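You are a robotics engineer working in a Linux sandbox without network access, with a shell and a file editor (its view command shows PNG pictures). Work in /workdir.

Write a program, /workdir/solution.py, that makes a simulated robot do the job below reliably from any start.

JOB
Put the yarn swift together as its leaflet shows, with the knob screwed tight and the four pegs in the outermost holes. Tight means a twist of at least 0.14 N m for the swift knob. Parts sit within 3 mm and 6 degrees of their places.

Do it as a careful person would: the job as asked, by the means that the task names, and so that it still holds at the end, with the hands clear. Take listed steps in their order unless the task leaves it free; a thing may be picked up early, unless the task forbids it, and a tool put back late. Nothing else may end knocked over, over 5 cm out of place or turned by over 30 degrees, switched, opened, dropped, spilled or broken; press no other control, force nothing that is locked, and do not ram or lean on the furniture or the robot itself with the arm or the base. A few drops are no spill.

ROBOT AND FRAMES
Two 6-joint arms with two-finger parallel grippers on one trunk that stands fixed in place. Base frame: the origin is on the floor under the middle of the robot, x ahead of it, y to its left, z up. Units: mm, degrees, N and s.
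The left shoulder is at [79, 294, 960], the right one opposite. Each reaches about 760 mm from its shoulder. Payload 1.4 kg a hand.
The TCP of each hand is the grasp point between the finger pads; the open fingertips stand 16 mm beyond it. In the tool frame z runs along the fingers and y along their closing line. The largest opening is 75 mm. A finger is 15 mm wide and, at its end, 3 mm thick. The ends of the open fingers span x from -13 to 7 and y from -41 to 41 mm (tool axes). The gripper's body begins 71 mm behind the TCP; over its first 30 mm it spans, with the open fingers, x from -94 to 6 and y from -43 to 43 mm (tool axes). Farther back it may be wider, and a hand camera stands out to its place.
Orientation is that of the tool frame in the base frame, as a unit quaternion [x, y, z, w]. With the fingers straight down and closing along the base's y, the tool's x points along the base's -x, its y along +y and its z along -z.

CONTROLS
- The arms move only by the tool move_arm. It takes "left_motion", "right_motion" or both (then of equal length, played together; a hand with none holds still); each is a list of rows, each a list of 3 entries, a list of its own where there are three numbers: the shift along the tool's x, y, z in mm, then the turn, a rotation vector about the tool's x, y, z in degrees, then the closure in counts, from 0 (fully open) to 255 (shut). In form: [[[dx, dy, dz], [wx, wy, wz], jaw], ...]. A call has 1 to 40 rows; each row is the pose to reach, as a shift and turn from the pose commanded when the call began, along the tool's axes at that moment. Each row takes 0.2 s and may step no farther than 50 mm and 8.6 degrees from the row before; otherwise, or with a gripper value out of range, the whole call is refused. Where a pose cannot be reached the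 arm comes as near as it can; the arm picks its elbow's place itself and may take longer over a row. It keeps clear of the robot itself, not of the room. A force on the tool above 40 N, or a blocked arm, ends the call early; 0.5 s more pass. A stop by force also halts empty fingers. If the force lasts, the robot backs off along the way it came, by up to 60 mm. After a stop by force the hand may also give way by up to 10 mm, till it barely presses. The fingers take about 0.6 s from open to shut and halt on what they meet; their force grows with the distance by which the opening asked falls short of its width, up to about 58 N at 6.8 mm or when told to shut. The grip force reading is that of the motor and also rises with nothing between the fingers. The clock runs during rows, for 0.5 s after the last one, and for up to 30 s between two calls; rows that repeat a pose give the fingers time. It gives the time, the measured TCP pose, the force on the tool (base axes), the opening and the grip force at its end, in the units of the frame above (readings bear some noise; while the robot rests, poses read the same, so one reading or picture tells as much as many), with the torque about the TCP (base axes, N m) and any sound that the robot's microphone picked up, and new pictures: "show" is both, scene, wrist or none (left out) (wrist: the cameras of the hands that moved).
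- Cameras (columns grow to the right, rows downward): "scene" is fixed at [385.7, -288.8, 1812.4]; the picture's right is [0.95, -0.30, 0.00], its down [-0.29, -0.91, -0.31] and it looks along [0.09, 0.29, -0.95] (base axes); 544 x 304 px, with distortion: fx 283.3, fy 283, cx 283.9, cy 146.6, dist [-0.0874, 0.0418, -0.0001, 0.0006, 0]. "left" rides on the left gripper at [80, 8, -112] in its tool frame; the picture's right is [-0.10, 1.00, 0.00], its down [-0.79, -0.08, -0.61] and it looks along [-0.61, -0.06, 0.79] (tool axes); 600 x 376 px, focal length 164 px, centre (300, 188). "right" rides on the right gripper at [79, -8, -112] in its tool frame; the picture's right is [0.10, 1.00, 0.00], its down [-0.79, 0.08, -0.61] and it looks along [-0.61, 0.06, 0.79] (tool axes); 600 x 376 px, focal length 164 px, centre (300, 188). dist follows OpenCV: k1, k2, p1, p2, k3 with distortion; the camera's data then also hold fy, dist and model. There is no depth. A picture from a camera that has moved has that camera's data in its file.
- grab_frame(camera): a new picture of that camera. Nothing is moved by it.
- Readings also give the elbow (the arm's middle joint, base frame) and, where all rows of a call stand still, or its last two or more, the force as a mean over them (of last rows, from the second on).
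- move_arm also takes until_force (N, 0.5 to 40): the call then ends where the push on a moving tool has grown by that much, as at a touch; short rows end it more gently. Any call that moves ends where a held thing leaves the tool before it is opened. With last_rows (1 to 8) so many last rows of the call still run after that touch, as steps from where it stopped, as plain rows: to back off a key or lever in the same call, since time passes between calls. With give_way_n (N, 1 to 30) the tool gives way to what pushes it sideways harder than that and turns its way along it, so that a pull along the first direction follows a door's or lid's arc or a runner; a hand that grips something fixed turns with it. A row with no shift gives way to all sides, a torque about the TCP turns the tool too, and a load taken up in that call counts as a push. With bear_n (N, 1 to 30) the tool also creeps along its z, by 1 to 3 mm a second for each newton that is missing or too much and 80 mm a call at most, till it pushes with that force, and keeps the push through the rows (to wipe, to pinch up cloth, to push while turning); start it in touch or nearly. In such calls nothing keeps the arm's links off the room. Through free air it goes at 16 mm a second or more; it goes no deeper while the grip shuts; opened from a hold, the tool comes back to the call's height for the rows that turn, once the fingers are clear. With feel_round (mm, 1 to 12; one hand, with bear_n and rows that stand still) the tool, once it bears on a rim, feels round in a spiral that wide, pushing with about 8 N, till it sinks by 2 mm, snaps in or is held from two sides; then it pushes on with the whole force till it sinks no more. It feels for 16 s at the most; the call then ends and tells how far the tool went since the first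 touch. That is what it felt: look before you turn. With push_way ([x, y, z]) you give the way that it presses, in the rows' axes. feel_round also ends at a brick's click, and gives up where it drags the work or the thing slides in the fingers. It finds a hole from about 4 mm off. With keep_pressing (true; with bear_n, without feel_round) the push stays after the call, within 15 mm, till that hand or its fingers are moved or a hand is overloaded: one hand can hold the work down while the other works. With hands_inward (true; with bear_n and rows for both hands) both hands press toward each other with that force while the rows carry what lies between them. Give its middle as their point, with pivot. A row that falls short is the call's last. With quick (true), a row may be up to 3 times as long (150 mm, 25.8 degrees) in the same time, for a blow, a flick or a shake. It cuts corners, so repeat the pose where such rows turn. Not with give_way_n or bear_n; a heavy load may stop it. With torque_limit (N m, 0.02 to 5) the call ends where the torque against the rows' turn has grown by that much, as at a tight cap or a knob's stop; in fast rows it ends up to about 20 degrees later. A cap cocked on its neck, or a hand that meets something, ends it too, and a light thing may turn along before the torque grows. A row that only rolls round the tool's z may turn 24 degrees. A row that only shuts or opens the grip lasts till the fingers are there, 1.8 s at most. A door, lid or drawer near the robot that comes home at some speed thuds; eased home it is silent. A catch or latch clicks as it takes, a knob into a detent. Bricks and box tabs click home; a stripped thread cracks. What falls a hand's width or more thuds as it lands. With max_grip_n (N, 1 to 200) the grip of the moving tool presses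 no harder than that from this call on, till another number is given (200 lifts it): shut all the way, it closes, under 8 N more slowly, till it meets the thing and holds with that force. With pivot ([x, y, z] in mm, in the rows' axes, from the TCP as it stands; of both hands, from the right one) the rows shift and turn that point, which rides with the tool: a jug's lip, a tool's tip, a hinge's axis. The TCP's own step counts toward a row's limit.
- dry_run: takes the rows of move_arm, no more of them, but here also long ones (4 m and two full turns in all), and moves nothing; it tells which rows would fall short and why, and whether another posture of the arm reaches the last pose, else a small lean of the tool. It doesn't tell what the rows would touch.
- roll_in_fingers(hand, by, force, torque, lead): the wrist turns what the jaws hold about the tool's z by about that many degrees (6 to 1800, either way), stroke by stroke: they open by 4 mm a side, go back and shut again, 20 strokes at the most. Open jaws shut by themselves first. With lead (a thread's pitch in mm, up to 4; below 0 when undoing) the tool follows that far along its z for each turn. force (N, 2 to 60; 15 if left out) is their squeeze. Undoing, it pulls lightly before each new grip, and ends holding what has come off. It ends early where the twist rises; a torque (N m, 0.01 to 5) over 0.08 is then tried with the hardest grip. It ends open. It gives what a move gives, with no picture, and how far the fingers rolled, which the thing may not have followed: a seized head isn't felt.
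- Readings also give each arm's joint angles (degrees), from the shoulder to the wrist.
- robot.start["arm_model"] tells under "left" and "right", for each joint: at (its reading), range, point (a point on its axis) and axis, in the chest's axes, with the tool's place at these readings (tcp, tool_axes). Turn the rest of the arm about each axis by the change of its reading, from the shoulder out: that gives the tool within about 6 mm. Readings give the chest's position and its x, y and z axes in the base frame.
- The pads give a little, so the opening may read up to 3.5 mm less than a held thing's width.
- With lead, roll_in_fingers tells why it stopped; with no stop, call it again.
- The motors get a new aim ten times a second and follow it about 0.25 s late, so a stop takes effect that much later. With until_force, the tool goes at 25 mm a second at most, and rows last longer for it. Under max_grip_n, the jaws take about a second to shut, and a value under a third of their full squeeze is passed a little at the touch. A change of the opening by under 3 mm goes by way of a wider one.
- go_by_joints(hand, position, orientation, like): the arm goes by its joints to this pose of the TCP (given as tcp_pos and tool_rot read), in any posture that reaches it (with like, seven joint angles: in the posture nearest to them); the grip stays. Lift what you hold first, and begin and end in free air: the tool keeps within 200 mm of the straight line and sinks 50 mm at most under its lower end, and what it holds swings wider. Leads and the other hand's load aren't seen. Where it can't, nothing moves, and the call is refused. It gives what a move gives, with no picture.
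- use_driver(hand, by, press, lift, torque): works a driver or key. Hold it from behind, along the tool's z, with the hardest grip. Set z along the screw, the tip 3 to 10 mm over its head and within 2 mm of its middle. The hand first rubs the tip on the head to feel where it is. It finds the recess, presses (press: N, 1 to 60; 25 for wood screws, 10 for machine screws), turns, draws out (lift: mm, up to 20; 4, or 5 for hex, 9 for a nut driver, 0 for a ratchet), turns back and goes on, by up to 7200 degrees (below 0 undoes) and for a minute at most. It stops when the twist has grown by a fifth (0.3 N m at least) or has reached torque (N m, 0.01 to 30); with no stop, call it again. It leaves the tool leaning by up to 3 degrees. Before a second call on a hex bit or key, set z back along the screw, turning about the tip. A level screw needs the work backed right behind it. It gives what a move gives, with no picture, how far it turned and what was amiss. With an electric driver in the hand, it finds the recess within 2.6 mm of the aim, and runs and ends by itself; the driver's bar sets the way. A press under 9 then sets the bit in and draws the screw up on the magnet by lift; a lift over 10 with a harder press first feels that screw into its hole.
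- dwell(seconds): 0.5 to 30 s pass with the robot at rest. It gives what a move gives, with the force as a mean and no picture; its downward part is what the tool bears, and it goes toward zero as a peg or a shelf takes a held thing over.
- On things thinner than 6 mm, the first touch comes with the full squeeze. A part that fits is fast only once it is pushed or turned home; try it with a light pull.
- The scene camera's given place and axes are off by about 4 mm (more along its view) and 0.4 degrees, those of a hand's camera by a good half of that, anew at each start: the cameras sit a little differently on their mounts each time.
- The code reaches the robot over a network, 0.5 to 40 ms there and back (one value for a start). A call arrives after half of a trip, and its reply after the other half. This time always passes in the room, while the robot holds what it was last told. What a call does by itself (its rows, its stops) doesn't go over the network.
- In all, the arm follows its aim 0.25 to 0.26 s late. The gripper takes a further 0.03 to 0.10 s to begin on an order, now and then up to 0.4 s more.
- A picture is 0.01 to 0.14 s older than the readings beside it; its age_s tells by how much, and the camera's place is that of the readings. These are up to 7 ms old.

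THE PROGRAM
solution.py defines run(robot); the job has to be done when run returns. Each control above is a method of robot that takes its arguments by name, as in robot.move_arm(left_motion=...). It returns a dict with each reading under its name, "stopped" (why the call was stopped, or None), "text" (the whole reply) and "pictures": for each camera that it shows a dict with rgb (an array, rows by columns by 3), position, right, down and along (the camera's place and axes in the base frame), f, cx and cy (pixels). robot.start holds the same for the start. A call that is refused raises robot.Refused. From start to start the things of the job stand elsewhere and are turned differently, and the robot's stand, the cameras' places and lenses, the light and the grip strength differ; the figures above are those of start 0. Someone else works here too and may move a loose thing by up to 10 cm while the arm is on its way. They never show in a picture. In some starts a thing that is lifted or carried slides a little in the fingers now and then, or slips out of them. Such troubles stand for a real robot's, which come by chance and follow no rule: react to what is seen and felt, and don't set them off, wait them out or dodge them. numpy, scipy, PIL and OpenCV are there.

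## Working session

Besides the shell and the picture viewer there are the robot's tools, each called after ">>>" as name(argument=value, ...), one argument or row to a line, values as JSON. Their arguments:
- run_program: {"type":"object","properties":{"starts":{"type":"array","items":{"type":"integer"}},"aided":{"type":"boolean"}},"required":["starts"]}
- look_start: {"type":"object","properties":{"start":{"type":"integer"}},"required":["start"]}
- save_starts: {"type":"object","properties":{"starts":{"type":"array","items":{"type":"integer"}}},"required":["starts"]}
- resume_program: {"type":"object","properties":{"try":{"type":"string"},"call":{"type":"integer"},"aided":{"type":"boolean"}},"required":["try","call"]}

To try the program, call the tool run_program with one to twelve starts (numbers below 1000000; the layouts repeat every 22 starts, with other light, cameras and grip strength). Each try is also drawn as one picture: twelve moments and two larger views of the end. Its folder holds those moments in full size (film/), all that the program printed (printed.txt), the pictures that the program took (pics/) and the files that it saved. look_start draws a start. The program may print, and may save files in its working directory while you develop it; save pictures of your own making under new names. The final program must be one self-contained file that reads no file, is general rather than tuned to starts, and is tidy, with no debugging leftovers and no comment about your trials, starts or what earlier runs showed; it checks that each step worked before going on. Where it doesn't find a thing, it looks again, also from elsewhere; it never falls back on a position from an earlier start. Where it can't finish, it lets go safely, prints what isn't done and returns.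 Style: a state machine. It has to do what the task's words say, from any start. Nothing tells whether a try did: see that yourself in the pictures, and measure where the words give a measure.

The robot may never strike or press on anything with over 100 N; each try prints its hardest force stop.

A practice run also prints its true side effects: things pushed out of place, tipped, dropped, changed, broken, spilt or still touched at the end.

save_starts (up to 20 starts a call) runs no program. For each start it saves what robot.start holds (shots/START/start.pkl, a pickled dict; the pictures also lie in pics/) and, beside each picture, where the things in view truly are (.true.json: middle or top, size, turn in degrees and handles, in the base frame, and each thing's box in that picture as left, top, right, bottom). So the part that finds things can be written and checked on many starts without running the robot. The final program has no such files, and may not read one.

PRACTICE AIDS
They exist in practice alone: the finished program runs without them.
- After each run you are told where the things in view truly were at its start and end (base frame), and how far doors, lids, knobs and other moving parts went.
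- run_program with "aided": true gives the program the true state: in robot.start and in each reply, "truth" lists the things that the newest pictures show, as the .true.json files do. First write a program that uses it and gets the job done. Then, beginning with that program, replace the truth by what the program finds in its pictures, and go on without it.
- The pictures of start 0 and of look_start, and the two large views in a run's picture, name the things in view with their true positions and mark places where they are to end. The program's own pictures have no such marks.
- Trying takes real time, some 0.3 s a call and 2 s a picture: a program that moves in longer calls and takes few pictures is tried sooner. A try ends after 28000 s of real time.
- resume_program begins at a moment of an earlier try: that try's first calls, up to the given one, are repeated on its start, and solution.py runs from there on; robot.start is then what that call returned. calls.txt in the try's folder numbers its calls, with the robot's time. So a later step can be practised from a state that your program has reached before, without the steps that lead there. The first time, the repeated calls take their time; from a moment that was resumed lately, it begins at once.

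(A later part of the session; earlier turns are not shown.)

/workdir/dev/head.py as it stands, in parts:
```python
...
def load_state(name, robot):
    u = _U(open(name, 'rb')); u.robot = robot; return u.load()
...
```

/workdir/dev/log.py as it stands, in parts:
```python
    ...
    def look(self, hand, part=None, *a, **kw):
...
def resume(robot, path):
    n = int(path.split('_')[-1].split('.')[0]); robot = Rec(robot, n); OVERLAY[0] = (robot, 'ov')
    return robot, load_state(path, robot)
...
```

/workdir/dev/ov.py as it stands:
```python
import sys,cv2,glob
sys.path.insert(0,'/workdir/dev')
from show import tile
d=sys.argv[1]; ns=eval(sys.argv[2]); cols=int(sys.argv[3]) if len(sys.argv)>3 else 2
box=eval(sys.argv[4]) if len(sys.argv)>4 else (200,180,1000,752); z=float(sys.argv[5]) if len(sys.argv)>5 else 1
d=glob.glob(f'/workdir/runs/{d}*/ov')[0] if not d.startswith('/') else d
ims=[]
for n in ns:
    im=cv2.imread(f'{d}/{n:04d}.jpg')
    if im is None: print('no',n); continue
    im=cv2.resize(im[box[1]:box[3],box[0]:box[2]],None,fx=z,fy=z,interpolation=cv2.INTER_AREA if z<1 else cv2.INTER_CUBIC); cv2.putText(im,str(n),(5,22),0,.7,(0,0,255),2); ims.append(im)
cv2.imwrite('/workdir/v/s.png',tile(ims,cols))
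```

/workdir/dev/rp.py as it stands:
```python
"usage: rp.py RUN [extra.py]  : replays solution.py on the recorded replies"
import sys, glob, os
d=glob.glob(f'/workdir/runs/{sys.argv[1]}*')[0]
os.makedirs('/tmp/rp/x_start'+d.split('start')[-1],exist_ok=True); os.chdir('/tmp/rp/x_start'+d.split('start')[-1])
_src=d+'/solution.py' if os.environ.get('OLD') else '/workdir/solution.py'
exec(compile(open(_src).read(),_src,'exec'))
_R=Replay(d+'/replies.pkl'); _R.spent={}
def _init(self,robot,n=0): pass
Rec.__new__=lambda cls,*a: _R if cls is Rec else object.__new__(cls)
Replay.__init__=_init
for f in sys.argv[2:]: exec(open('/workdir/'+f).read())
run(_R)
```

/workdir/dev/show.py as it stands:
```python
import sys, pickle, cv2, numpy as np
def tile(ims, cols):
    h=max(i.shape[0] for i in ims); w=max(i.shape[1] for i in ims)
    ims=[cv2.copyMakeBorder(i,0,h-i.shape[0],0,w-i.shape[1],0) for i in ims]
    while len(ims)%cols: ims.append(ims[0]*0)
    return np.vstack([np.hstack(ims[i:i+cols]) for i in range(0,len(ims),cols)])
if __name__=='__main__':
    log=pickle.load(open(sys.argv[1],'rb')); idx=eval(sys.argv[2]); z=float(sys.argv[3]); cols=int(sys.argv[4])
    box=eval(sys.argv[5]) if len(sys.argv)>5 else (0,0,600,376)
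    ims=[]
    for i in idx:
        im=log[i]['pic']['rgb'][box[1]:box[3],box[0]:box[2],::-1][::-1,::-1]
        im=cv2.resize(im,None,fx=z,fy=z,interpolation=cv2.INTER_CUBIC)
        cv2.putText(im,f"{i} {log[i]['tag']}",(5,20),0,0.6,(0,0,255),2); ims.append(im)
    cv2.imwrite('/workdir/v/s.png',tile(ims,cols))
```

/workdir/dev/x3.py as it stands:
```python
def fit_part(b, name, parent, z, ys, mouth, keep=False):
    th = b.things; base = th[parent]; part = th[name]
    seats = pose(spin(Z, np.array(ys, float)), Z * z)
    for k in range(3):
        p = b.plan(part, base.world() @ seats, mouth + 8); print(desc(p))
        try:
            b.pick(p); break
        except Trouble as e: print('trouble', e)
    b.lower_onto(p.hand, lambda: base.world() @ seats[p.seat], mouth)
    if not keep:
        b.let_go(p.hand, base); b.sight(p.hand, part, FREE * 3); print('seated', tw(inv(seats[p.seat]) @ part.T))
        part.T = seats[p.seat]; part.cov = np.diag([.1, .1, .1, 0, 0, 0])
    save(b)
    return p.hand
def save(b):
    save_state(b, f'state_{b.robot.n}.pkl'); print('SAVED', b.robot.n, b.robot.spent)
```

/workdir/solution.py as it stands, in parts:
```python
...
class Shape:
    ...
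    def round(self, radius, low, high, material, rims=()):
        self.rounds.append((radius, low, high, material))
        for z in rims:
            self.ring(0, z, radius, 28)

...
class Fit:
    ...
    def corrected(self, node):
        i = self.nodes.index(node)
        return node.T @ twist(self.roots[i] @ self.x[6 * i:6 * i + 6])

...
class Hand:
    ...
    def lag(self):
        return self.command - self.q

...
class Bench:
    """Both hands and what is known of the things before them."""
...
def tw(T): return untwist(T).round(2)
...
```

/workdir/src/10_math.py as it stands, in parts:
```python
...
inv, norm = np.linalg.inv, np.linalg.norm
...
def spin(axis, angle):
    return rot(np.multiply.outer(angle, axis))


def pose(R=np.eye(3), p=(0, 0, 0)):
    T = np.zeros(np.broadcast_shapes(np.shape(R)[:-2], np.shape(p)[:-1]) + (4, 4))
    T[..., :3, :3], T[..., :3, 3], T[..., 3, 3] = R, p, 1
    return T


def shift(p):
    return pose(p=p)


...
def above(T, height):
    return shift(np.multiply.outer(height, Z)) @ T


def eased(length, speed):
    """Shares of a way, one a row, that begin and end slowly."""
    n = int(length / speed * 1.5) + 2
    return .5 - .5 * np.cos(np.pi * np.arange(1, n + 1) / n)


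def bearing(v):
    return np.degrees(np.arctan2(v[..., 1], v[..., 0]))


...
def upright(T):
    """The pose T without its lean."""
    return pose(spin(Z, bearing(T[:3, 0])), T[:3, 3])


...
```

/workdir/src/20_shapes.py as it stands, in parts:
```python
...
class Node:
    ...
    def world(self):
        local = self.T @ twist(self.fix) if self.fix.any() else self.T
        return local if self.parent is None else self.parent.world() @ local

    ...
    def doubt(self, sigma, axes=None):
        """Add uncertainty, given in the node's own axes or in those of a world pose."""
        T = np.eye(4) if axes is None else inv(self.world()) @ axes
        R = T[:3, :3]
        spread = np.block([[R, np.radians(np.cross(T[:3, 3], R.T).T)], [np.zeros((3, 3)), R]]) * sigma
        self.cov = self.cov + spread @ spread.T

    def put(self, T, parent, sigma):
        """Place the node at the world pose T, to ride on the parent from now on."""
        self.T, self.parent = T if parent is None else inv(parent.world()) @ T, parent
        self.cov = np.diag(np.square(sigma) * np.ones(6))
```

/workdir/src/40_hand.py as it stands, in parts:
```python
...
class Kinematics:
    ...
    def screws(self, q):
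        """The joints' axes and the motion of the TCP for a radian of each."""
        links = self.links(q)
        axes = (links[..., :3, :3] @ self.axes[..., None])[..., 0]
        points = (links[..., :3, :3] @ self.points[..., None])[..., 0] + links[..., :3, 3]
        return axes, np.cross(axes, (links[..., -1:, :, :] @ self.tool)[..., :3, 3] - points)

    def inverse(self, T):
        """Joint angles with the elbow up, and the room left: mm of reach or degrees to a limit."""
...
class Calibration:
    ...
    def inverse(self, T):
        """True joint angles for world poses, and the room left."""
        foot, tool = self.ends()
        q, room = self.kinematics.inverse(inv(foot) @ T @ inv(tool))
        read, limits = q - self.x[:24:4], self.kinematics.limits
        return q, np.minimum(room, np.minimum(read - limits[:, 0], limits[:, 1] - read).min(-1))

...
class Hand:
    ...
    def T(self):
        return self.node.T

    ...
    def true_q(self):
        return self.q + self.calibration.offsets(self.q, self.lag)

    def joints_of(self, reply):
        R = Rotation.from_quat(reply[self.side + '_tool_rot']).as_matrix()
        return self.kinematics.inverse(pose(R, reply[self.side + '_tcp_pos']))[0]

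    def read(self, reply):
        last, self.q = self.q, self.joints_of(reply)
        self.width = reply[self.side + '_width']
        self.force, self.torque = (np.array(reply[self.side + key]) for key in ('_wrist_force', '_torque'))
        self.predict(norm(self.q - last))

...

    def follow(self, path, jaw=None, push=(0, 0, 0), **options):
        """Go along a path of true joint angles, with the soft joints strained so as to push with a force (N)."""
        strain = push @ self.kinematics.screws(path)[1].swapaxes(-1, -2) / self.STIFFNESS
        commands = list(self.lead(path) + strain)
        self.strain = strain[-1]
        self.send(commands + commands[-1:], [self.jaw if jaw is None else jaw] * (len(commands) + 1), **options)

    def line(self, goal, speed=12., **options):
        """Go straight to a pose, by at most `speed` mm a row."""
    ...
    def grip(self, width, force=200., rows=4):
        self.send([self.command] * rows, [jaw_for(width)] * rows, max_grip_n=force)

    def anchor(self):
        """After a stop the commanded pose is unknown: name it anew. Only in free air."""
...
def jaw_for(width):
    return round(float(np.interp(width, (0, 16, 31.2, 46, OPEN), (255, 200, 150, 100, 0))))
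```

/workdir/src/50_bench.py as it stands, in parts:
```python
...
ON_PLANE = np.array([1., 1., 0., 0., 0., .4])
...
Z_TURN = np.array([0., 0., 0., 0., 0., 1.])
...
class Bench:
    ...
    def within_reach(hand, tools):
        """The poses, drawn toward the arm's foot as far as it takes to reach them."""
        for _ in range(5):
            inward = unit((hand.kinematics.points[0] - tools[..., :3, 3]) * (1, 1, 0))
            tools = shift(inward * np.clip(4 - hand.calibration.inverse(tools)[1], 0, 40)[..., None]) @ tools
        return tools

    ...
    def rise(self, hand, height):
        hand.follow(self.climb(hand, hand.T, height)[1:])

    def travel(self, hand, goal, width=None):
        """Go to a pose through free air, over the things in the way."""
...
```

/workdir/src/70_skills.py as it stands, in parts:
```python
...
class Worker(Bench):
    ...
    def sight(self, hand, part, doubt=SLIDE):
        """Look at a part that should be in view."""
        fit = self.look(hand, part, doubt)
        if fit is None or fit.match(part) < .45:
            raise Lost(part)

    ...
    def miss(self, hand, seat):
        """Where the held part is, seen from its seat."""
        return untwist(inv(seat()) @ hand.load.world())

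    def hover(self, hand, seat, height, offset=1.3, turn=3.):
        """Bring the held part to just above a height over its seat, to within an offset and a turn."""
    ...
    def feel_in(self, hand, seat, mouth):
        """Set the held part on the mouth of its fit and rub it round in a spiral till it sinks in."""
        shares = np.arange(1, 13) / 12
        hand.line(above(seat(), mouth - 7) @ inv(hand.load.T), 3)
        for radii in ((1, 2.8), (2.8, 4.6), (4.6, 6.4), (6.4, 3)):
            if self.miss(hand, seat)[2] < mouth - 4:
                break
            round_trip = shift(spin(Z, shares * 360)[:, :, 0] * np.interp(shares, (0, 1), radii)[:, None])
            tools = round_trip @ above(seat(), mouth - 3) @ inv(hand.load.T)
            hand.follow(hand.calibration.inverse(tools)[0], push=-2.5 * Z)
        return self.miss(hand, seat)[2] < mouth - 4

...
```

```bash
cd /workdir; cat > dev/x6.py <<'E'
def run(robot):
    robot, b = resume(robot, '/workdir/runs/015_start0/state_189.pkl'); b.__class__ = Worker
    th = b.things; L, R = b.hands; part = th['washer']; base = th['base']; hand = R; mouth = 22
    o = load_state('/workdir/runs/015_start0/st/178.pkl', robot); part.T = hand.hold = inv(o.hands[1].T) @ o.things['washer'].world()
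    th['upper'].doubt(ON_PLANE * .7); th['lower'].doubt(ON_PLANE * .7)
    S = upright(part.world()); S[:3, 3] = base.world()[:3, 3] + Z * 60; S = inv(base.world()) @ S
    tr = lambda: [t['centre'] for t in robot.last['truth'] if 'washer' in t['name'] or 'base' in t['name']]
    for mode, d in (('b', (2.5, 0, 0)), ('b', (0, 2.5, 0)), ('b', (0, -2.5, 0)), ('o', (2.5, 0, 0)), ('o', (0, 2.5, 0)), ('o', (0, -2.5, 0))):
        seat = lambda: shift(d) @ base.world() @ S
        hand.line(above(seat(), mouth + 12) @ inv(part.T), 5)
        if hand.adrift:
            q = hand.q; hand.anchor(); print('anchor', hand.q - q)
        b.sight(hand, part); hand.line(above(seat(), mouth + 5) @ inv(part.T), 5); hand.line(above(seat(), mouth - 2) @ inv(part.T), 5)
        b.sight(hand, part); t = robot.last.get('t')
        if mode == 'b':
            r = robot.move_arm(right_motion=[[[0, 0, 0], [0, 0, 0], 255]] * 2, bear_n=5, feel_round=5, push_way=list(hand.T[:3, :3].T @ -Z))
            print('  ', r['t'], r['stopped'], [l for l in r['text'].split('\n') if not l.startswith(('left', 'right', 'chest', 't:'))], tr())
            hand.command, hand.adrift = hand.joints_of(r), True; hand.read(r)
        else:
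            for r0, r1 in ((1, 3), (3, 4.5), (4.5, 6)):
                for k in range(2):
                    a = (np.arange(1, 9) / 8 + k) / 2
                    offs = spin(Z, a * 360)[:, :, 0] * (r0 + (r1 - r0) * a)[:, None]
                    hand.follow(hand.calibration.inverse(shift(offs) @ above(seat(), mouth - 3) @ inv(part.T))[0], push=-Z * 6)
                    print('   half', robot.last['t'], offs[-1], part.world()[:3, 3] - seat()[:3, 3], hand.force, tr())
                if b.miss(hand, seat)[2] < mouth - 5: break
        b.sight(hand, part); print('END', mode, d)
E
dev/mk dev/head.py dev/log.py dev/x3.py dev/x6.py
```

```text
(no output)
```

>>> resume_program(
  try="015_start0",
  call=189,
  aided=true,
)

```text
start 0: the program ran to its end; ended at 345 s after 48 calls; force stops 0; side effects: swift washer is still touched; picture: runs/019_start0/film.png
truly, at the start (base frame, mm): cross foot middle [373.0, -214.0, 759.0], turned 83.0 degrees; nylon spacer middle [526.0, -386.0, 757.0], turned -2.0 degrees; wooden washer middle [543.0, -237.0, 755.0], turned 76.0 degrees; swift arm middle [587.0, 53.0, 758.0], turned -90.0 degrees; swift arm middle [648.0, -7.0, 758.0], turned -90.0 degrees; skein peg middle [472.0, 353.0, 816.0], turned -90.0 degrees; skein peg middle [472.0, 303.0, 816.0], turned -90.0 degrees; skein peg middle [472.0, 253.0, 816.0], turned -90.0 degrees; skein peg middle [472.0, 203.0, 816.0], turned -90.0 degrees; swift knob middle [565.0, -291.0, 759.0], turned -40.0 degrees; swift base middle [472.0, 23.0, 790.0], turned -45.0 degrees; blue parts board middle [522.0, 23.0, 754.0], turned -90.0 degrees
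truly, at the end (base frame, mm): cross foot middle [472.0, 23.0, 759.0], turned 45.0 degrees; nylon spacer middle [472.0, 22.0, 780.0], turned 88.0 degrees; wooden washer middle [472.0, 22.0, 815.0], turned 104.0 degrees; swift arm middle [472.0, 22.0, 800.0], turned -82.0 degrees; swift arm middle [472.0, 22.0, 800.0], turned 8.0 degrees; skein peg middle [472.0, 353.0, 816.0], turned -90.0 degrees; skein peg middle [472.0, 303.0, 816.0], turned -90.0 degrees; skein peg middle [472.0, 253.0, 816.0], turned -90.0 degrees; skein peg middle [472.0, 203.0, 816.0], turned -93.0 degrees; swift knob middle [565.0, -291.0, 759.0], turned -40.0 degrees; swift base middle [472.0, 23.0, 790.0], turned -45.0 degrees; blue parts board middle [522.0, 23.0, 754.0], turned -90.0 degrees; yarn swift leaflet middle [857.0, 79.0, 873.0], turned -78.0 degrees
473.   23.4 815.1] y104.6 t1.4 TRUE d[-0.   0.4  0.1] y103 t1 miss[ 3.1 -1.   0.1 -0.8 -1.1  0.1]
END b (0, -2.5, 0)
anchor [-0.02  0.04 -0.03  0.06 -0.15  0.  ]
 215 r run        0.94 tcp[470.7  19.  852.4] F[-1.8 -1.7 -0.1] w25.8 washer 0.87/18 [473.2  20.8 841.3] y104.3 t0.5 TRUE d[ 0.2  0.8 -0.7] y103 t1 miss[-1.5  2.6 26.3  0.4  0.2 -0.2]
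 218 r run        0.93 tcp[472.   20.2 846.7] F[1.1 0.3 2. ] w25.8 washer 0.89/19 [474.6  22.  835.7] y104.5 t0.0 TRUE d[-0.4  0.  -0.3] y103 t0 miss[-0.5  1.  20.7 -0.  -0.  -0. ]
   half 319.3 [-2.  0.  0.] [-4.66  0.62 -0.18] [5.2 3.6 0.3] [[472.0, 23.0, 815.0], [472.0, 23.0, 790.0]]
   half 321.6 [ 3. -0.  0.] [-3.48  0.67 -0.08] [-3.6 -2.8  1.1] [[472.0, 22.0, 815.0], [472.0, 23.0, 790.0]]
 221 r run        0.92 tcp[469.9  21.3 826.2] F[-3.6 -2.8  1.1] w25.8 washer 0.87/13 [472.2  23.1 815.1] y104.9 t1.6 TRUE d[0.2 1.1 0.1] y103 t2 miss[1.  3.2 0.1 1.6 0.1 0.4]
END o (2.5, 0, 0)
 223 r run        0.94 tcp[471.2  20.8 859.5] F[ 1.7  1.8 -0.8] w25.8 washer 0.81/18 [473.8  22.5 848.4] y104.4 t0.6 TRUE d[-0.2  0.5 -0.6] y103 t1 miss[-3.  -0.2 33.4  0.3  0.5 -0.1]
 226 r run        0.93 tcp[471.3  24.9 847.5] F[-1.8 -1.5  1. ] w25.8 washer 0.89/19 [473.9  26.7 836.4] y104.3 t0.4 TRUE d[-0.1  0.7 -0.6] y103 t0 miss[ 1.1 -1.6 21.4 -0.3 -0.2 -0.2]
   half 330.8 [-2.  0.  0.] [-1.59 -3.21 -0.14] [5.7 2.6 0.5] [[472.0, 23.0, 815.0], [472.0, 23.0, 790.0]]
   half 333.1 [ 3. -0.  0.] [-0.81 -3.47 -0.25] [-1.2 -0.2 -0.2] [[472.0, 22.0, 815.0], [472.0, 23.0, 790.0]]
 229 r run        0.90 tcp[469.4  21.2 826.1] F[-1.2 -0.2 -0.2] w25.8 washer 0.79/12 [471.8  22.8 815. ] y104.4 t1.5 TRUE d[-0.2  0.8  0. ] y103 t2 miss[-2.1  1.5  0.   1.4  0.7 -0.1]
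END o (0, 2.5, 0)
 231 r run        0.93 tcp[470.5  19.4 862.4] F[ 1.8  1.8 -0.4] w25.8 washer 0.82/17 [473.1  21.3 851.3] y104.5 t0.5 TRUE d[ 0.1  0.3 -0.7] y103 t0 miss[ 1.  -0.8 36.3 -0.5 -0.3 -0. ]
 234 r run        0.94 tcp[470.6  18.3 847.8] F[1.6 0.7 3.6] w25.8 washer 0.89/19 [473.2  20.1 836.7] y104.7 t0.2 TRUE d[ 0.2  1.1 -0.3] y103 t0 miss[-0.3 -0.5 21.7 -0.1 -0.1  0.1]
   half 342.6 [-2.  0.  0.] [ 0.94 -2.07 21.5 ] [1.7 1.9 6.2] [[473.0, 19.0, 837.0], [472.0, 23.0, 790.0]]
   half 344.9 [ 3. -0.  0.] [0.56 0.9  0.14] [-2.9 -1.9  0.6] [[472.0, 22.0, 815.0], [472.0, 23.0, 790.0]]
 237 r run        0.91 tcp[469.4  21.1 826.3] F[-2.9 -1.9  0.6] w25.8 washer 0.89/13 [471.8  22.8 815.1] y105.1 t1.2 TRUE d[-0.2  0.8  0.1] y104 t1 miss[2.9 0.2 0.1 1.2 0.1 0.5]
END o (0, -2.5, 0)
```

```bash
cd /workdir; cut -c1-330 runs/019_start0/printed.txt | sed 's/w25.8.*TRUE//' | head -60
```

```text
 191 r run        0.89 tcp[473.6  20.8 857.5] F[6.5 5.6 0.3]  d[ 0.3  0.6 -0.6] y102 t0 miss[-0.4 -1.  31.4 -0.5 -0.3 -0.3]
 194 r run        0.89 tcp[473.2  19.5 847.6] F[ 0.1 -0.3  2.4]  d[-0.   1.3 -0.4] y102 t0 miss[-1.7 -0.4 21.6 -0.4  0.1 -0.3]
   288.5 None ['the right tool went since the first touch: [0.8, 0.3, -0.1]'] [[477.0, 22.0, 837.0], [473.0, 23.0, 790.0]]
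 196 r run        0.91 tcp[474.1  19.5 847.5] F[2.1 3.3 7.5]  d[ 0.1 -0.1 -0.4] y103 t3 miss[-0.8 -2.  21.7 -2.9 -2.3  0.6]
END b (2.5, 0, 0)
anchor [-0.01 -0.24  0.39 -0.38 -0.28 -0.  ]
 199 r run        0.92 tcp[472.   16.2 847.7] F[3.2 1.9 0.6]  d[-0.4  0.9 -0.4] y103 t1 miss[-7.6  0.1 21.6  0.2  0.4  0.2]
 202 r run        0.92 tcp[469.1  24.9 847.1] F[ 1.7 -1.1  0.9]  d[-0.3  0.8  0.1] y103 t0 miss[ 1.6  0.6 21.1 -0.2 -0.2 -0. ]
  STOP 203 t: 298.4
left_tcp_pos: [286.9, 434.9, 962.3]
left_tool_rot: [0.016, 0.994, 0.031, 0.105]
left_wrist_force: [0.9, 0.3, 0.5]
left_mean force: [0.64, 0.04, -0.04]
left_torque: [0.02, 0.02, -0.03]
left_width: 41.8
left_grip_force: 0.2
left_joint angles: [-27.8, -4.7, 0.0, 112.4, 60.1, 87.3, -29.3]
left_
   298.4 stopped in row 2 (right hand): it sank and bears again, or is held from two sides; the commanded pose is now the measured one ['the right tool went since the first touch: [0.0, -1.8, -20.2]', 'stopped in row 2 (right hand): it sank and bears again, or is held from two sides; the commanded pose is now the measured one'] 
 204 r run        0.89 tcp[469.8  22.6 825.9] F[0.1 0.2 0.4]  d[-0.4  0.4 -0.1] y103 t1 miss[-1.   0.3 -0.1 -0.8  0.3 -0.4]
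END b (0, 2.5, 0)
anchor [ 0.1  -0.11  0.25 -0.17  0.3   0.17]
 207 r run        0.94 tcp[467.1  18.2 857.8] F[-1.2  0.9  0. ]  d[-0.2  0.  -0.2] y103 t0 miss[ 0.4  2.9 31.8 -0.3  0.1 -0. ]
 210 r run        0.92 tcp[470.3  19.  849.2] F[1.7 1.4 1.8]  d[-0.1  0.8 -0.8] y103 t0 miss[ 0.3 -0.3 23.2 -0.1 -0.  -0.2]
  STOP 211 t: 309.8
left_tcp_pos: [286.8, 434.9, 962.3]
left_tool_rot: [0.016, 0.994, 0.031, 0.105]
left_wrist_force: [-0.1, -0.5, 0.3]
left_mean force: [0.11, -0.12, -0.13]
left_torque: [0.0, 0.02, -0.02]
left_width: 41.8
left_grip_force: 0.0
left_joint angles: [-27.8, -4.7, 0.0, 112.4, 60.1, 87.3, -29.4]
lef
   309.8 stopped in row 2 (right hand): it sank and bears again, or is held from two sides; the commanded pose is now the measured one ['the right tool went since the first touch: [0.0, 0.0, -10.4]', 'stopped in row 2 (right hand): it sank and bears again, or is held from two sides; the commanded pose is now the measured one'] [
 212 r run        0.90 tcp[470.2  21.3 826.1] F[ 1.4 -0.1  0.6]  d[-0.   0.4  0.1] y103 t1 miss[ 3.1 -1.   0.1 -0.8 -1.1  0.1]
END b (0, -2.5, 0)
anchor [-0.02  0.04 -0.03  0.06 -0.15  0.  ]
 215 r run        0.94 tcp[470.7  19.  852.4] F[-1.8 -1.7 -0.1]  d[ 0.2  0.8 -0.7] y103 t1 miss[-1.5  2.6 26.3  0.4  0.2 -0.2]
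 218 r run        0.93 tcp[472.   20.2 846.7] F[1.1 0.3 2. ]  d[-0.4  0.  -0.3] y103 t0 miss[-0.5  1.  20.7 -0.  -0.  -0. ]
   half 319.3 [-2.  0.  0.] [-4.66  0.62 -0.18] [5.2 3.6 0.3] [[472.0, 23.0, 815.0], [472.0, 23.0, 790.0]]
   half 321.6 [ 3. -0.  0.] [-3.48  0.67 -0.08] [-3.6 -2.8  1.1] [[472.0, 22.0, 815.0], [472.0, 23.0, 790.0]]
 221 r run        0.92 tcp[469.9  21.3 826.2] F[-3.6 -2.8  1.1]  d[0.2 1.1 0.1] y103 t2 miss[1.  3.2 0.1 1.6 0.1 0.4]
END o (2.5, 0, 0)
 223 r run        0.94 tcp[471.2  20.8 859.5] F[ 1.7  1.8 -0.8]  d[-0.2  0.5 -0.6] y103 t1 miss[-3.  -0.2 33.4  0.3  0.5 -0.1]
 226 r run        0.93 tcp[471.3  24.9 847.5] F[-1.8 -1.5  1. ]  d[-0.1  0.7 -0.6] y103 t0 miss[ 1.1 -1.6 21.4 -0.3 -0.2 -0.2]
   half 330.8 [-2.  0.  0.] [-1.59 -3.21 -0.14] [5.7 2.6 0.5] [[472.0, 23.0, 815.0], [472.0, 23.0, 790.0]]
   half 333.1 [ 3. -0.  0.] [-0.81 -3.47 -0.25] [-1.2 -0.2 -0.2] [[472.0, 22.0, 815.0], [472.0, 23.0, 790.0]]
 229 r run        0.90 tcp[469.4  21.2 826.1] F[-1.2 -0.2 -0.2]  d[-0.2  0.8  0. ] y103 t2 miss[-2.1  1.5  0.   1.4  0.7 -0.1]
END o (0, 2.5, 0)
 231 r run        0.93 tcp[470.5  19.4 862.4] F[ 1.8  1.8 -0.4]  d[ 0.1  0.3 -0.7] y103 t0 miss[ 1.  -0.8 36.3 -0.5 -0.3 -0. ]
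 234 r run        0.94 tcp[470.6  18.3 847.8] F[1.6 0.7 3.6]  d[ 0.2  1.1 -0.3] y103 t0 miss[-0.3 -0.5 21.7 -0.1 -0.1  0.1]
   half 342.6 [-2.  0.  0.] [ 0.94 -2.07 21.5 ] [1.7 1.9 6.2] [[473.0, 19.0, 837.0], [472.0, 23.0, 790.0]]
   half 344.9 [ 3. -0.  0.] [0.56 0.9  0.14] [-2.9 -1.9  0.6] [[472.0, 22.0, 815.0], [472.0, 23.0, 790.0]]
 237 r run        0.91 tcp[469.4  21.1 826.3] F[-2.9 -1.9  0.6]  d[-0.2  0.8  0.1] y104 t1 miss[2.9 0.2 0.1 1.2 0.1 0.5]
END o (0, -2.5, 0)
```

```bash
cd /workdir; python - <<'E'
p='src/40_hand.py'; s=open(p).read()
old=s[s.index("    def follow(self"):s.index("        commands = list(self.lead")]
new='''    def follow(self, path, jaw=None, push=(0, 0, 0), at=None, **options):
        """Go along a path of true joint angles, with the soft joints strained so as to push with a force (N)."""
        axes, motions = self.kinematics.screws(path)
        moment = np.zeros(3) if at is None else np.cross(at - self.T[:3, 3], push)
        strain = (motions @ push + axes @ moment) / self.STIFFNESS
'''
s=s.replace(old,new); open(p,'w').write(s)
p='src/70_skills.py'; s=open(p).read()
s=s.replace("push=-2.5 * Z)","push=-6 * Z, at=seat()[:3, 3])").replace("shares = np.arange(1, 13) / 12","shares = np.arange(1, 15) / 14").replace("((1, 2.8), (2.8, 4.6), (4.6, 6.4), (6.4, 3))","((1, 3), (3, 4.5), (4.5, 6))")
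open(p,'w').write(s)
E
cat > dev/x8.py <<'E'
def run(robot):
    robot, b = resume(robot, '/workdir/runs/018_start0/state_266.pkl')
    th = b.things; L, R = b.hands; part = th['knob']; base = th['base']; hand = R; mouth = 10
    def tr(tag):
        T = {t['name']: t for t in robot.last['truth']}
        print(f'{robot.n:4d} {tag}', robot.last['t'], *[f"{k.split()[-1]}{T[k]['centre']}y{T[k]['yaw']}t{T[k]['tilt']}" for k in ('swift knob', 'swift base', 'swift arm') if k in T], 'F', hand.force, hand.torque, 'lag', hand.lag - hand.strain, [l for l in robot.last['text'].split('\n') if not l.startswith(('left', 'right', 'chest', 't:'))])
    G = inv(hand.hold); yaws = np.arange(-180, 180, 2.)
    axis = lambda z: shift(base.world()[:3, 3] + Z * z)
    def span(G, z):
        mid = bearing(base.world()[:3, 3] - hand.kinematics.points[0]) - bearing(-G[:3, 0]); ys = mid + np.arange(-56, 57, 4.)
        room = hand.calibration.inverse(axis(z) @ pose(spin(Z, ys)) @ G)[1]; return ys[room > 6][[-1, 0]]
    hi, lo = span(G, 92); print('span', hi, lo)
    seat = lambda: axis(72) @ pose(spin(Z, hi))
    b.travel(hand, b.within_reach(hand, above(seat(), mouth + 22) @ inv(part.T)))
    b.hover(hand, seat, mouth)
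    hand.line(above(seat(), mouth - 5) @ inv(part.T), 3); tr('down'); b.sight(hand, part); save(b)
    shares = np.arange(1, 15) / 14
    for radii in ((1, 3), (3, 1)):
        tools = shift(spin(Z, shares * 360)[:, :, 0] * np.interp(shares, (0, 1), radii)[:, None]) @ above(seat(), mouth - 3) @ inv(part.T)
        hand.follow(hand.calibration.inverse(tools)[0], push=-6 * Z); tr('circle')
    b.sight(hand, part); y0 = bearing(base.world()[:3, 0])
    for stroke in range(16):
        z = part.world()[2, 3] - base.world()[2, 3]
        for a, c in ((hi, (hi + lo) / 2), ((hi + lo) / 2, lo)) if stroke < 2 else ((hi, lo),):
            hand.follow(hand.calibration.inverse(axis(z - 1) @ pose(spin(Z, a + (c - a) * eased(a - c, 10))) @ G)[0], push=-4 * Z); tr('turn')
        if stroke == 0: b.sight(hand, part); save(b)
        hand.follow(hand.true_q[None], jaw=jaw_for(44), push=(0, 0, 0)); hand.grip(44, rows=1)
        if hand.load: hand.load = None
        part.put(axis(part.world()[2, 3] - base.world()[2, 3]), base, (.5, .5, 1, 1, 1, 0))
        hand.follow(hand.calibration.inverse(axis(z) @ pose(spin(Z, lo + (hi - lo) * eased(hi - lo, 11))) @ G)[0]); tr('back')
        base.doubt(ON_PLANE * (2, 2, 1, 1, 1, 10)); th['lower'].doubt(Z_TURN * 5); b.look(hand, base, ON_PLANE * (3, 3, 1, 1, 1, 40)); print('     knob z', part.T[2, 3], 'lower', bearing(th['lower'].world()[:3, 0]))
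        if abs(bearing(base.world()[:3, 0]) - y0) > 8: break
        hand.grip(0, rows=4)
    b.rise(hand, 50); save(b)
E
dev/mk dev/head.py dev/log.py dev/x3.py dev/x8.py
```

```text
(no output)
```

>>> resume_program(
  try="018_start0",
  call=266,
  aided=true,
)

```text
start 0: the program crashed; ended at 394 s after 10 calls; force stops 0; side effects: swift knob is still touched; picture: runs/020_start0/film.png
truly, at the start (base frame, mm): cross foot middle [373.0, -214.0, 759.0], turned 83.0 degrees; nylon spacer middle [526.0, -386.0, 757.0], turned -2.0 degrees; wooden washer middle [543.0, -237.0, 755.0], turned 76.0 degrees; swift arm middle [587.0, 53.0, 758.0], turned -90.0 degrees; swift arm middle [648.0, -7.0, 758.0], turned -90.0 degrees; skein peg middle [472.0, 353.0, 816.0], turned -90.0 degrees; skein peg middle [472.0, 303.0, 816.0], turned -90.0 degrees; skein peg middle [472.0, 253.0, 816.0], turned -90.0 degrees; skein peg middle [472.0, 203.0, 816.0], turned -90.0 degrees; swift knob middle [565.0, -291.0, 759.0], turned -40.0 degrees; swift base middle [472.0, 23.0, 790.0], turned -45.0 degrees; blue parts board middle [522.0, 23.0, 754.0], turned -90.0 degrees
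truly, at the end (base frame, mm): cross foot middle [472.0, 23.0, 759.0], turned 45.0 degrees; nylon spacer middle [473.0, 23.0, 780.0], turned 101.0 degrees; wooden washer middle [473.0, 23.0, 815.0], turned 135.0 degrees; swift arm middle [473.0, 22.0, 800.0], turned -47.0 degrees; swift arm middle [473.0, 22.0, 800.0], turned 44.0 degrees; skein peg middle [472.0, 353.0, 816.0], turned -90.0 degrees; skein peg middle [472.0, 303.0, 816.0], turned -90.0 degrees; skein peg middle [472.0, 253.0, 816.0], turned -90.0 degrees; skein peg middle [472.0, 203.0, 816.0], turned -93.0 degrees; swift knob middle [467.0, 19.0, 843.0], turned 45.0 degrees; swift base middle [472.0, 23.0, 790.0], turned -45.0 degrees; blue parts board middle [522.0, 23.0, 754.0], turned -90.0 degrees; yarn swift leaflet middle [857.0, 79.0, 873.0], turned -78.0 degrees
span 45.04841405459809 -62.95158594540191
 268 r hover      0.46 tcp[469.9  14.3 867.2] F[-0.3  0.2  0. ] w30.0 knob 0.77/16 [469.9  18.6 858.8] y45.1 t0.6 TRUE d[5.9 3.6 0.8] y45 t0 miss[-4.7 -0.2 27.8  0.5  0.3  0. ]
 270 r hover      0.56 tcp[471.1  16.4 859.6] F[-2.3 -2.4 -0.1] w30.0 knob 0.79/14 [471.1  20.7 851.3] y45.3 t0.4 TRUE d[3.1 2.7 0.3] y45 t1 miss[-2.9  0.3 20.3  0.  -0.4  0.3]
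 272 r hover      0.75 tcp[471.   16.7 857.8] F[3.2 1.  1. ] w30.0 knob 0.82/16 [471.1  20.9 849.4] y45.4 t0.3 TRUE d[3.1 1.9 0.4] y45 t1 miss[-3.7  0.2 18.4 -0.3 -0.1  0.3]
 274 r hover      0.44 tcp[474.7  21.1 853. ] F[ 4.3  2.1 -0.4] w30.0 knob 0.77/16 [474.8  25.4 844.7] y44.9 t0.6 TRUE d[6.8 6.4 0.7] y45 t1 miss[ 2.2  0.7 13.7 -0.3 -0.4 -0.2]
 276 r hover      0.68 tcp[470.4  17.7 849.8] F[-3.9 -3.1 -0.1] w30.0 knob 0.70/15 [470.3  21.8 841.4] y45.2 t1.0 TRUE d[ 3.3  2.8 -1.6] y45 t1 miss[-4.1  1.5 10.4 -0.1  1.   0.2]
Traceback (most recent call last):
  File "solution.py", line 1314, in run
    b.hover(hand, seat, mouth)
    ~~~~~~~^^^^^^^^^^^^^^^^^^^
  File "solution.py", line 1041, in hover
    hand.line(above(seat(), height + margin) @ inv(part.T), 4)
    ~~~~~~~~~^^^^^^^^^^^^^^^^^^^^^^^^^^^^^^^^^^^^^^^^^^^^^^^^^
  File "solution.py", line 779, in line
    raise Trouble(f'the {self.side} arm cannot reach that far')
<run_path>.Trouble: the right arm cannot reach that far
```

```bash
cd /workdir; cut -c1-260 runs/020_start0/printed.txt | sed 's/  */ /g; s/\.0\b//g' | head -90
```

```text
span 45.04841405459809 -62.95158594540191
 268 r hover 0.46 tcp[469.9 14.3 867.2] F[-0.3 0.2 0. ] w30 knob 0.77/16 [469.9 18.6 858.8] y45.1 t0.6 TRUE d[5.9 3.6 0.8] y45 t0 miss[-4.7 -0.2 27.8 0.5 0.3 0. ]
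 270 r hover 0.56 tcp[471.1 16.4 859.6] F[-2.3 -2.4 -0.1] w30 knob 0.79/14 [471.1 20.7 851.3] y45.3 t0.4 TRUE d[3.1 2.7 0.3] y45 t1 miss[-2.9 0.3 20.3 0. -0.4 0.3]
 272 r hover 0.75 tcp[471. 16.7 857.8] F[3.2 1. 1. ] w30 knob 0.82/16 [471.1 20.9 849.4] y45.4 t0.3 TRUE d[3.1 1.9 0.4] y45 t1 miss[-3.7 0.2 18.4 -0.3 -0.1 0.3]
 274 r hover 0.44 tcp[474.7 21.1 853. ] F[ 4.3 2.1 -0.4] w30 knob 0.77/16 [474.8 25.4 844.7] y44.9 t0.6 TRUE d[6.8 6.4 0.7] y45 t1 miss[ 2.2 0.7 13.7 -0.3 -0.4 -0.2]
 276 r hover 0.68 tcp[470.4 17.7 849.8] F[-3.9 -3.1 -0.1] w30 knob 0.70/15 [470.3 21.8 841.4] y45.2 t1 TRUE d[ 3.3 2.8 -1.6] y45 t1 miss[-4.1 1.5 10.4 -0.1 1. 0.2]
Traceback (most recent call last):
 File "solution.py", line 1314, in run
 b.hover(hand, seat, mouth)
 ~~~~~~~^^^^^^^^^^^^^^^^^^^
 File "solution.py", line 1041, in hover
 hand.line(above(seat(), height + margin) @ inv(part.T), 4)
 ~~~~~~~~~^^^^^^^^^^^^^^^^^^^^^^^^^^^^^^^^^^^^^^^^^^^^^^^^^
 File "solution.py", line 779, in line
 raise Trouble(f'the {self.side} arm cannot reach that far')
<run_path>.Trouble: the right arm cannot reach that far
```

```bash
cd /workdir; python dev/ov.py 020 "[268,272,274,276]" 2 "(0,100,1200,752)" 0.62
```

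```text
(no output)
```

View /workdir/v/s.png

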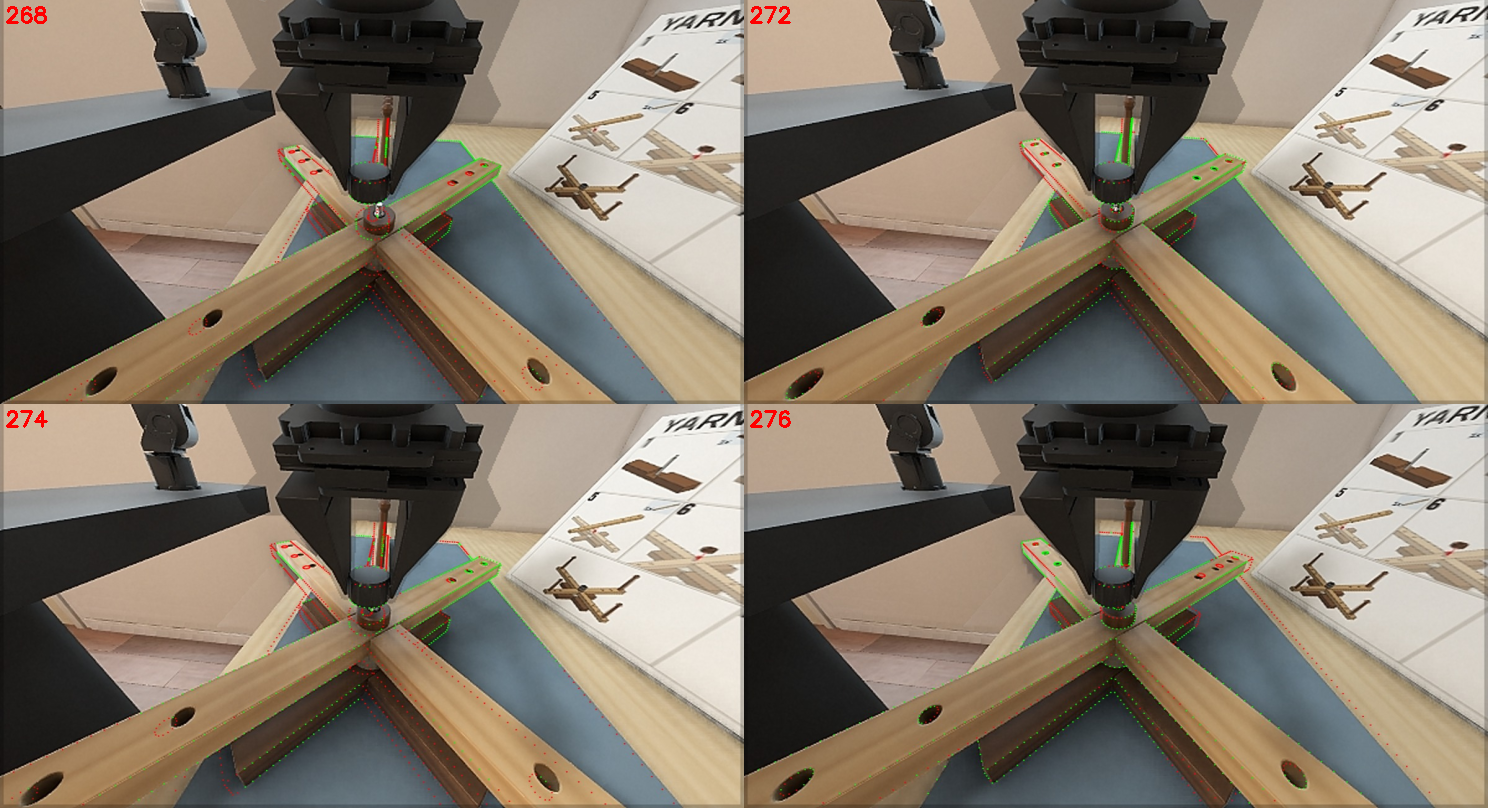

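```bash
cd /workdir; cat > dev/p_wide.py <<'E'
_m = Bench.match
def match(self, hand, view, *s):
    f = _m(self, hand, view, *s)
    c = hand.node.cov.copy(); hand.node.cov = c + np.diag([16, 16, 16, 1, 1, 1.]); g = _m(self, hand, view, *s); hand.node.cov = c
    print('   q', hand.q.round(), 'lag', hand.lag.round(1), 'sig', np.sqrt(np.diag(c)).round(2), f'{f.match(*f.things):.2f}', tw(inv(hand.T) @ f.corrected(hand.node)), f'{g.match(*f.things):.2f}', tw(inv(hand.T) @ g.corrected(hand.node)))
    return f
Bench.match = match
E
python dev/rp.py 020 dev/p_wide.py 2>&1 | grep "q \[" | sed 's/  */ /g'; python - <<'E'
exec(open('/workdir/solution.py').read())
class R0: pass
b=load_state('runs/018_start0/state_266.pkl',R0())
for h in b.hands:
    print(h.calibration.x[:24].reshape(6,4).T, h.calibration.x[24:]); s=np.sqrt(np.diag(h.calibration.cov)); print(s[:24].reshape(6,4).T, s[24:])
E
```

```text
 q [ 34. 64. 31. 77. 69. -57.] lag [ 0.3 1.8 -3.2 1.5 -0.5 -0.5] sig [1.14 1.18 1.03 0.23 0.22 0.21] 0.46 [ 0.98 0.99 1.47 -0.33 0.2 -0.17] 0.83 [ 5.03 6.43 -0.76 0.08 0.66 -0.18]
 q [ 34. 64. 33. 74. 70. -57.] lag [ 0.3 1.8 -2.4 0.6 0.5 0.2] sig [0.59 0.58 0.57 0.15 0.13 0.14] 0.56 [ 1.13 1.72 -0.31 -0.04 -0.08 -0.03] 0.80 [ 3. 5.3 -1.51 0.54 0.66 -0.06]
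 q [ 34. 67. 28. 77. 70. -56.] lag [ 0.3 0.6 0.3 -0.3 0.4 0.6] sig [0.64 0.64 0.62 0.13 0.13 0.13] 0.75 [ 1.93 2.83 -0.66 -0. 0.07 -0.11] 0.81 [ 2.93 4.92 -1.51 0.41 0.63 -0.13]
 q [ 34. 69. 24. 77. 70. -56.] lag [ 0.1 1.8 -2.9 2.2 -0.4 0.1] sig [0.58 0.57 0.54 0.12 0.12 0.12] 0.44 [ 0.06 0.25 0.06 0. -0.01 -0.08] 0.79 [ 3.91 5.84 -1.71 0.62 0.26 -0.25]
 q [ 34. 71. 22. 79. 70. -56.] lag [-0.1 -0. -0.1 -0.1 -0.6 -0.2] sig [0.55 0.54 0.56 0.12 0.12 0.12] 0.68 [-0.61 2.14 -2.65 -0.05 0.03 -0.17] 0.79 [-0.2 4.18 -4.54 1.19 -0.12 -0.45]
 q [ 34. 71. 22. 79. 70. -56.] lag [-0.1 -0. -0.1 -0.1 -0.6 -0.2] sig [0.55 0.54 0.56 0.12 0.12 0.12] 0.68 [-0.61 2.14 -2.65 -0.05 0.03 -0.17] 0.78 [-0.2 4.18 -4.54 1.19 -0.13 -0.45]
[[-0.28  0.44  0.58  1.35 -2.75  1.63]
 [-0.03  0.11 -0.06 -0.15 -0.09 -0.04]
 [-0.2  -0.06 -0.02 -0.02 -0.12 -0.06]
 [ 0.    0.15  0.07 -0.01  0.03 -0.05]] [ 7.49  5.56 -1.83  0.25 -1.15  0.28 -0.45 -0.12  0.58  0.13  0.1  -0.    0.   -0.   -0.    0.    0.    0.  ]
[[0.71 0.4  0.4  0.34 0.15 0.33]
 [0.13 0.19 0.16 0.21 0.2  0.06]
 [0.02 0.01 0.01 0.02 0.02 0.02]
 [0.3  0.19 0.24 0.27 0.29 0.3 ]] [0.92 1.   2.01 0.13 0.18 0.71 0.47 0.4  0.71 0.08 0.1  0.29 0.8  0.8  0.8  0.15 0.15 0.15]
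[[ 0.01 -0.14  0.19 -5.38  0.58  2.65]
 [-0.06  0.03 -0.42 -0.16 -0.28 -0.05]
 [-0.17 -0.03 -0.02 -0.01 -0.07 -0.02]
 [ 0.    0.04 -0.07  0.01  0.1   0.01]] [-23.69  -1.12   0.66  -0.16  -0.35   0.01   0.07  -0.1    0.27  -0.08  -0.06   0.02  -0.24  -0.16   0.2    0.04  -0.03   0.07]
[[0.71 0.41 0.37 0.29 0.14 0.32]
 [0.09 0.19 0.15 0.21 0.3  0.09]
 [0.01 0.01 0.01 0.01 0.02 0.02]
 [0.3  0.22 0.25 0.28 0.29 0.3 ]] [0.93 0.76 1.64 0.08 0.12 0.71 0.51 0.54 0.92 0.1  0.1  0.29 0.67 0.65 0.63 0.12 0.12 0.12]
```

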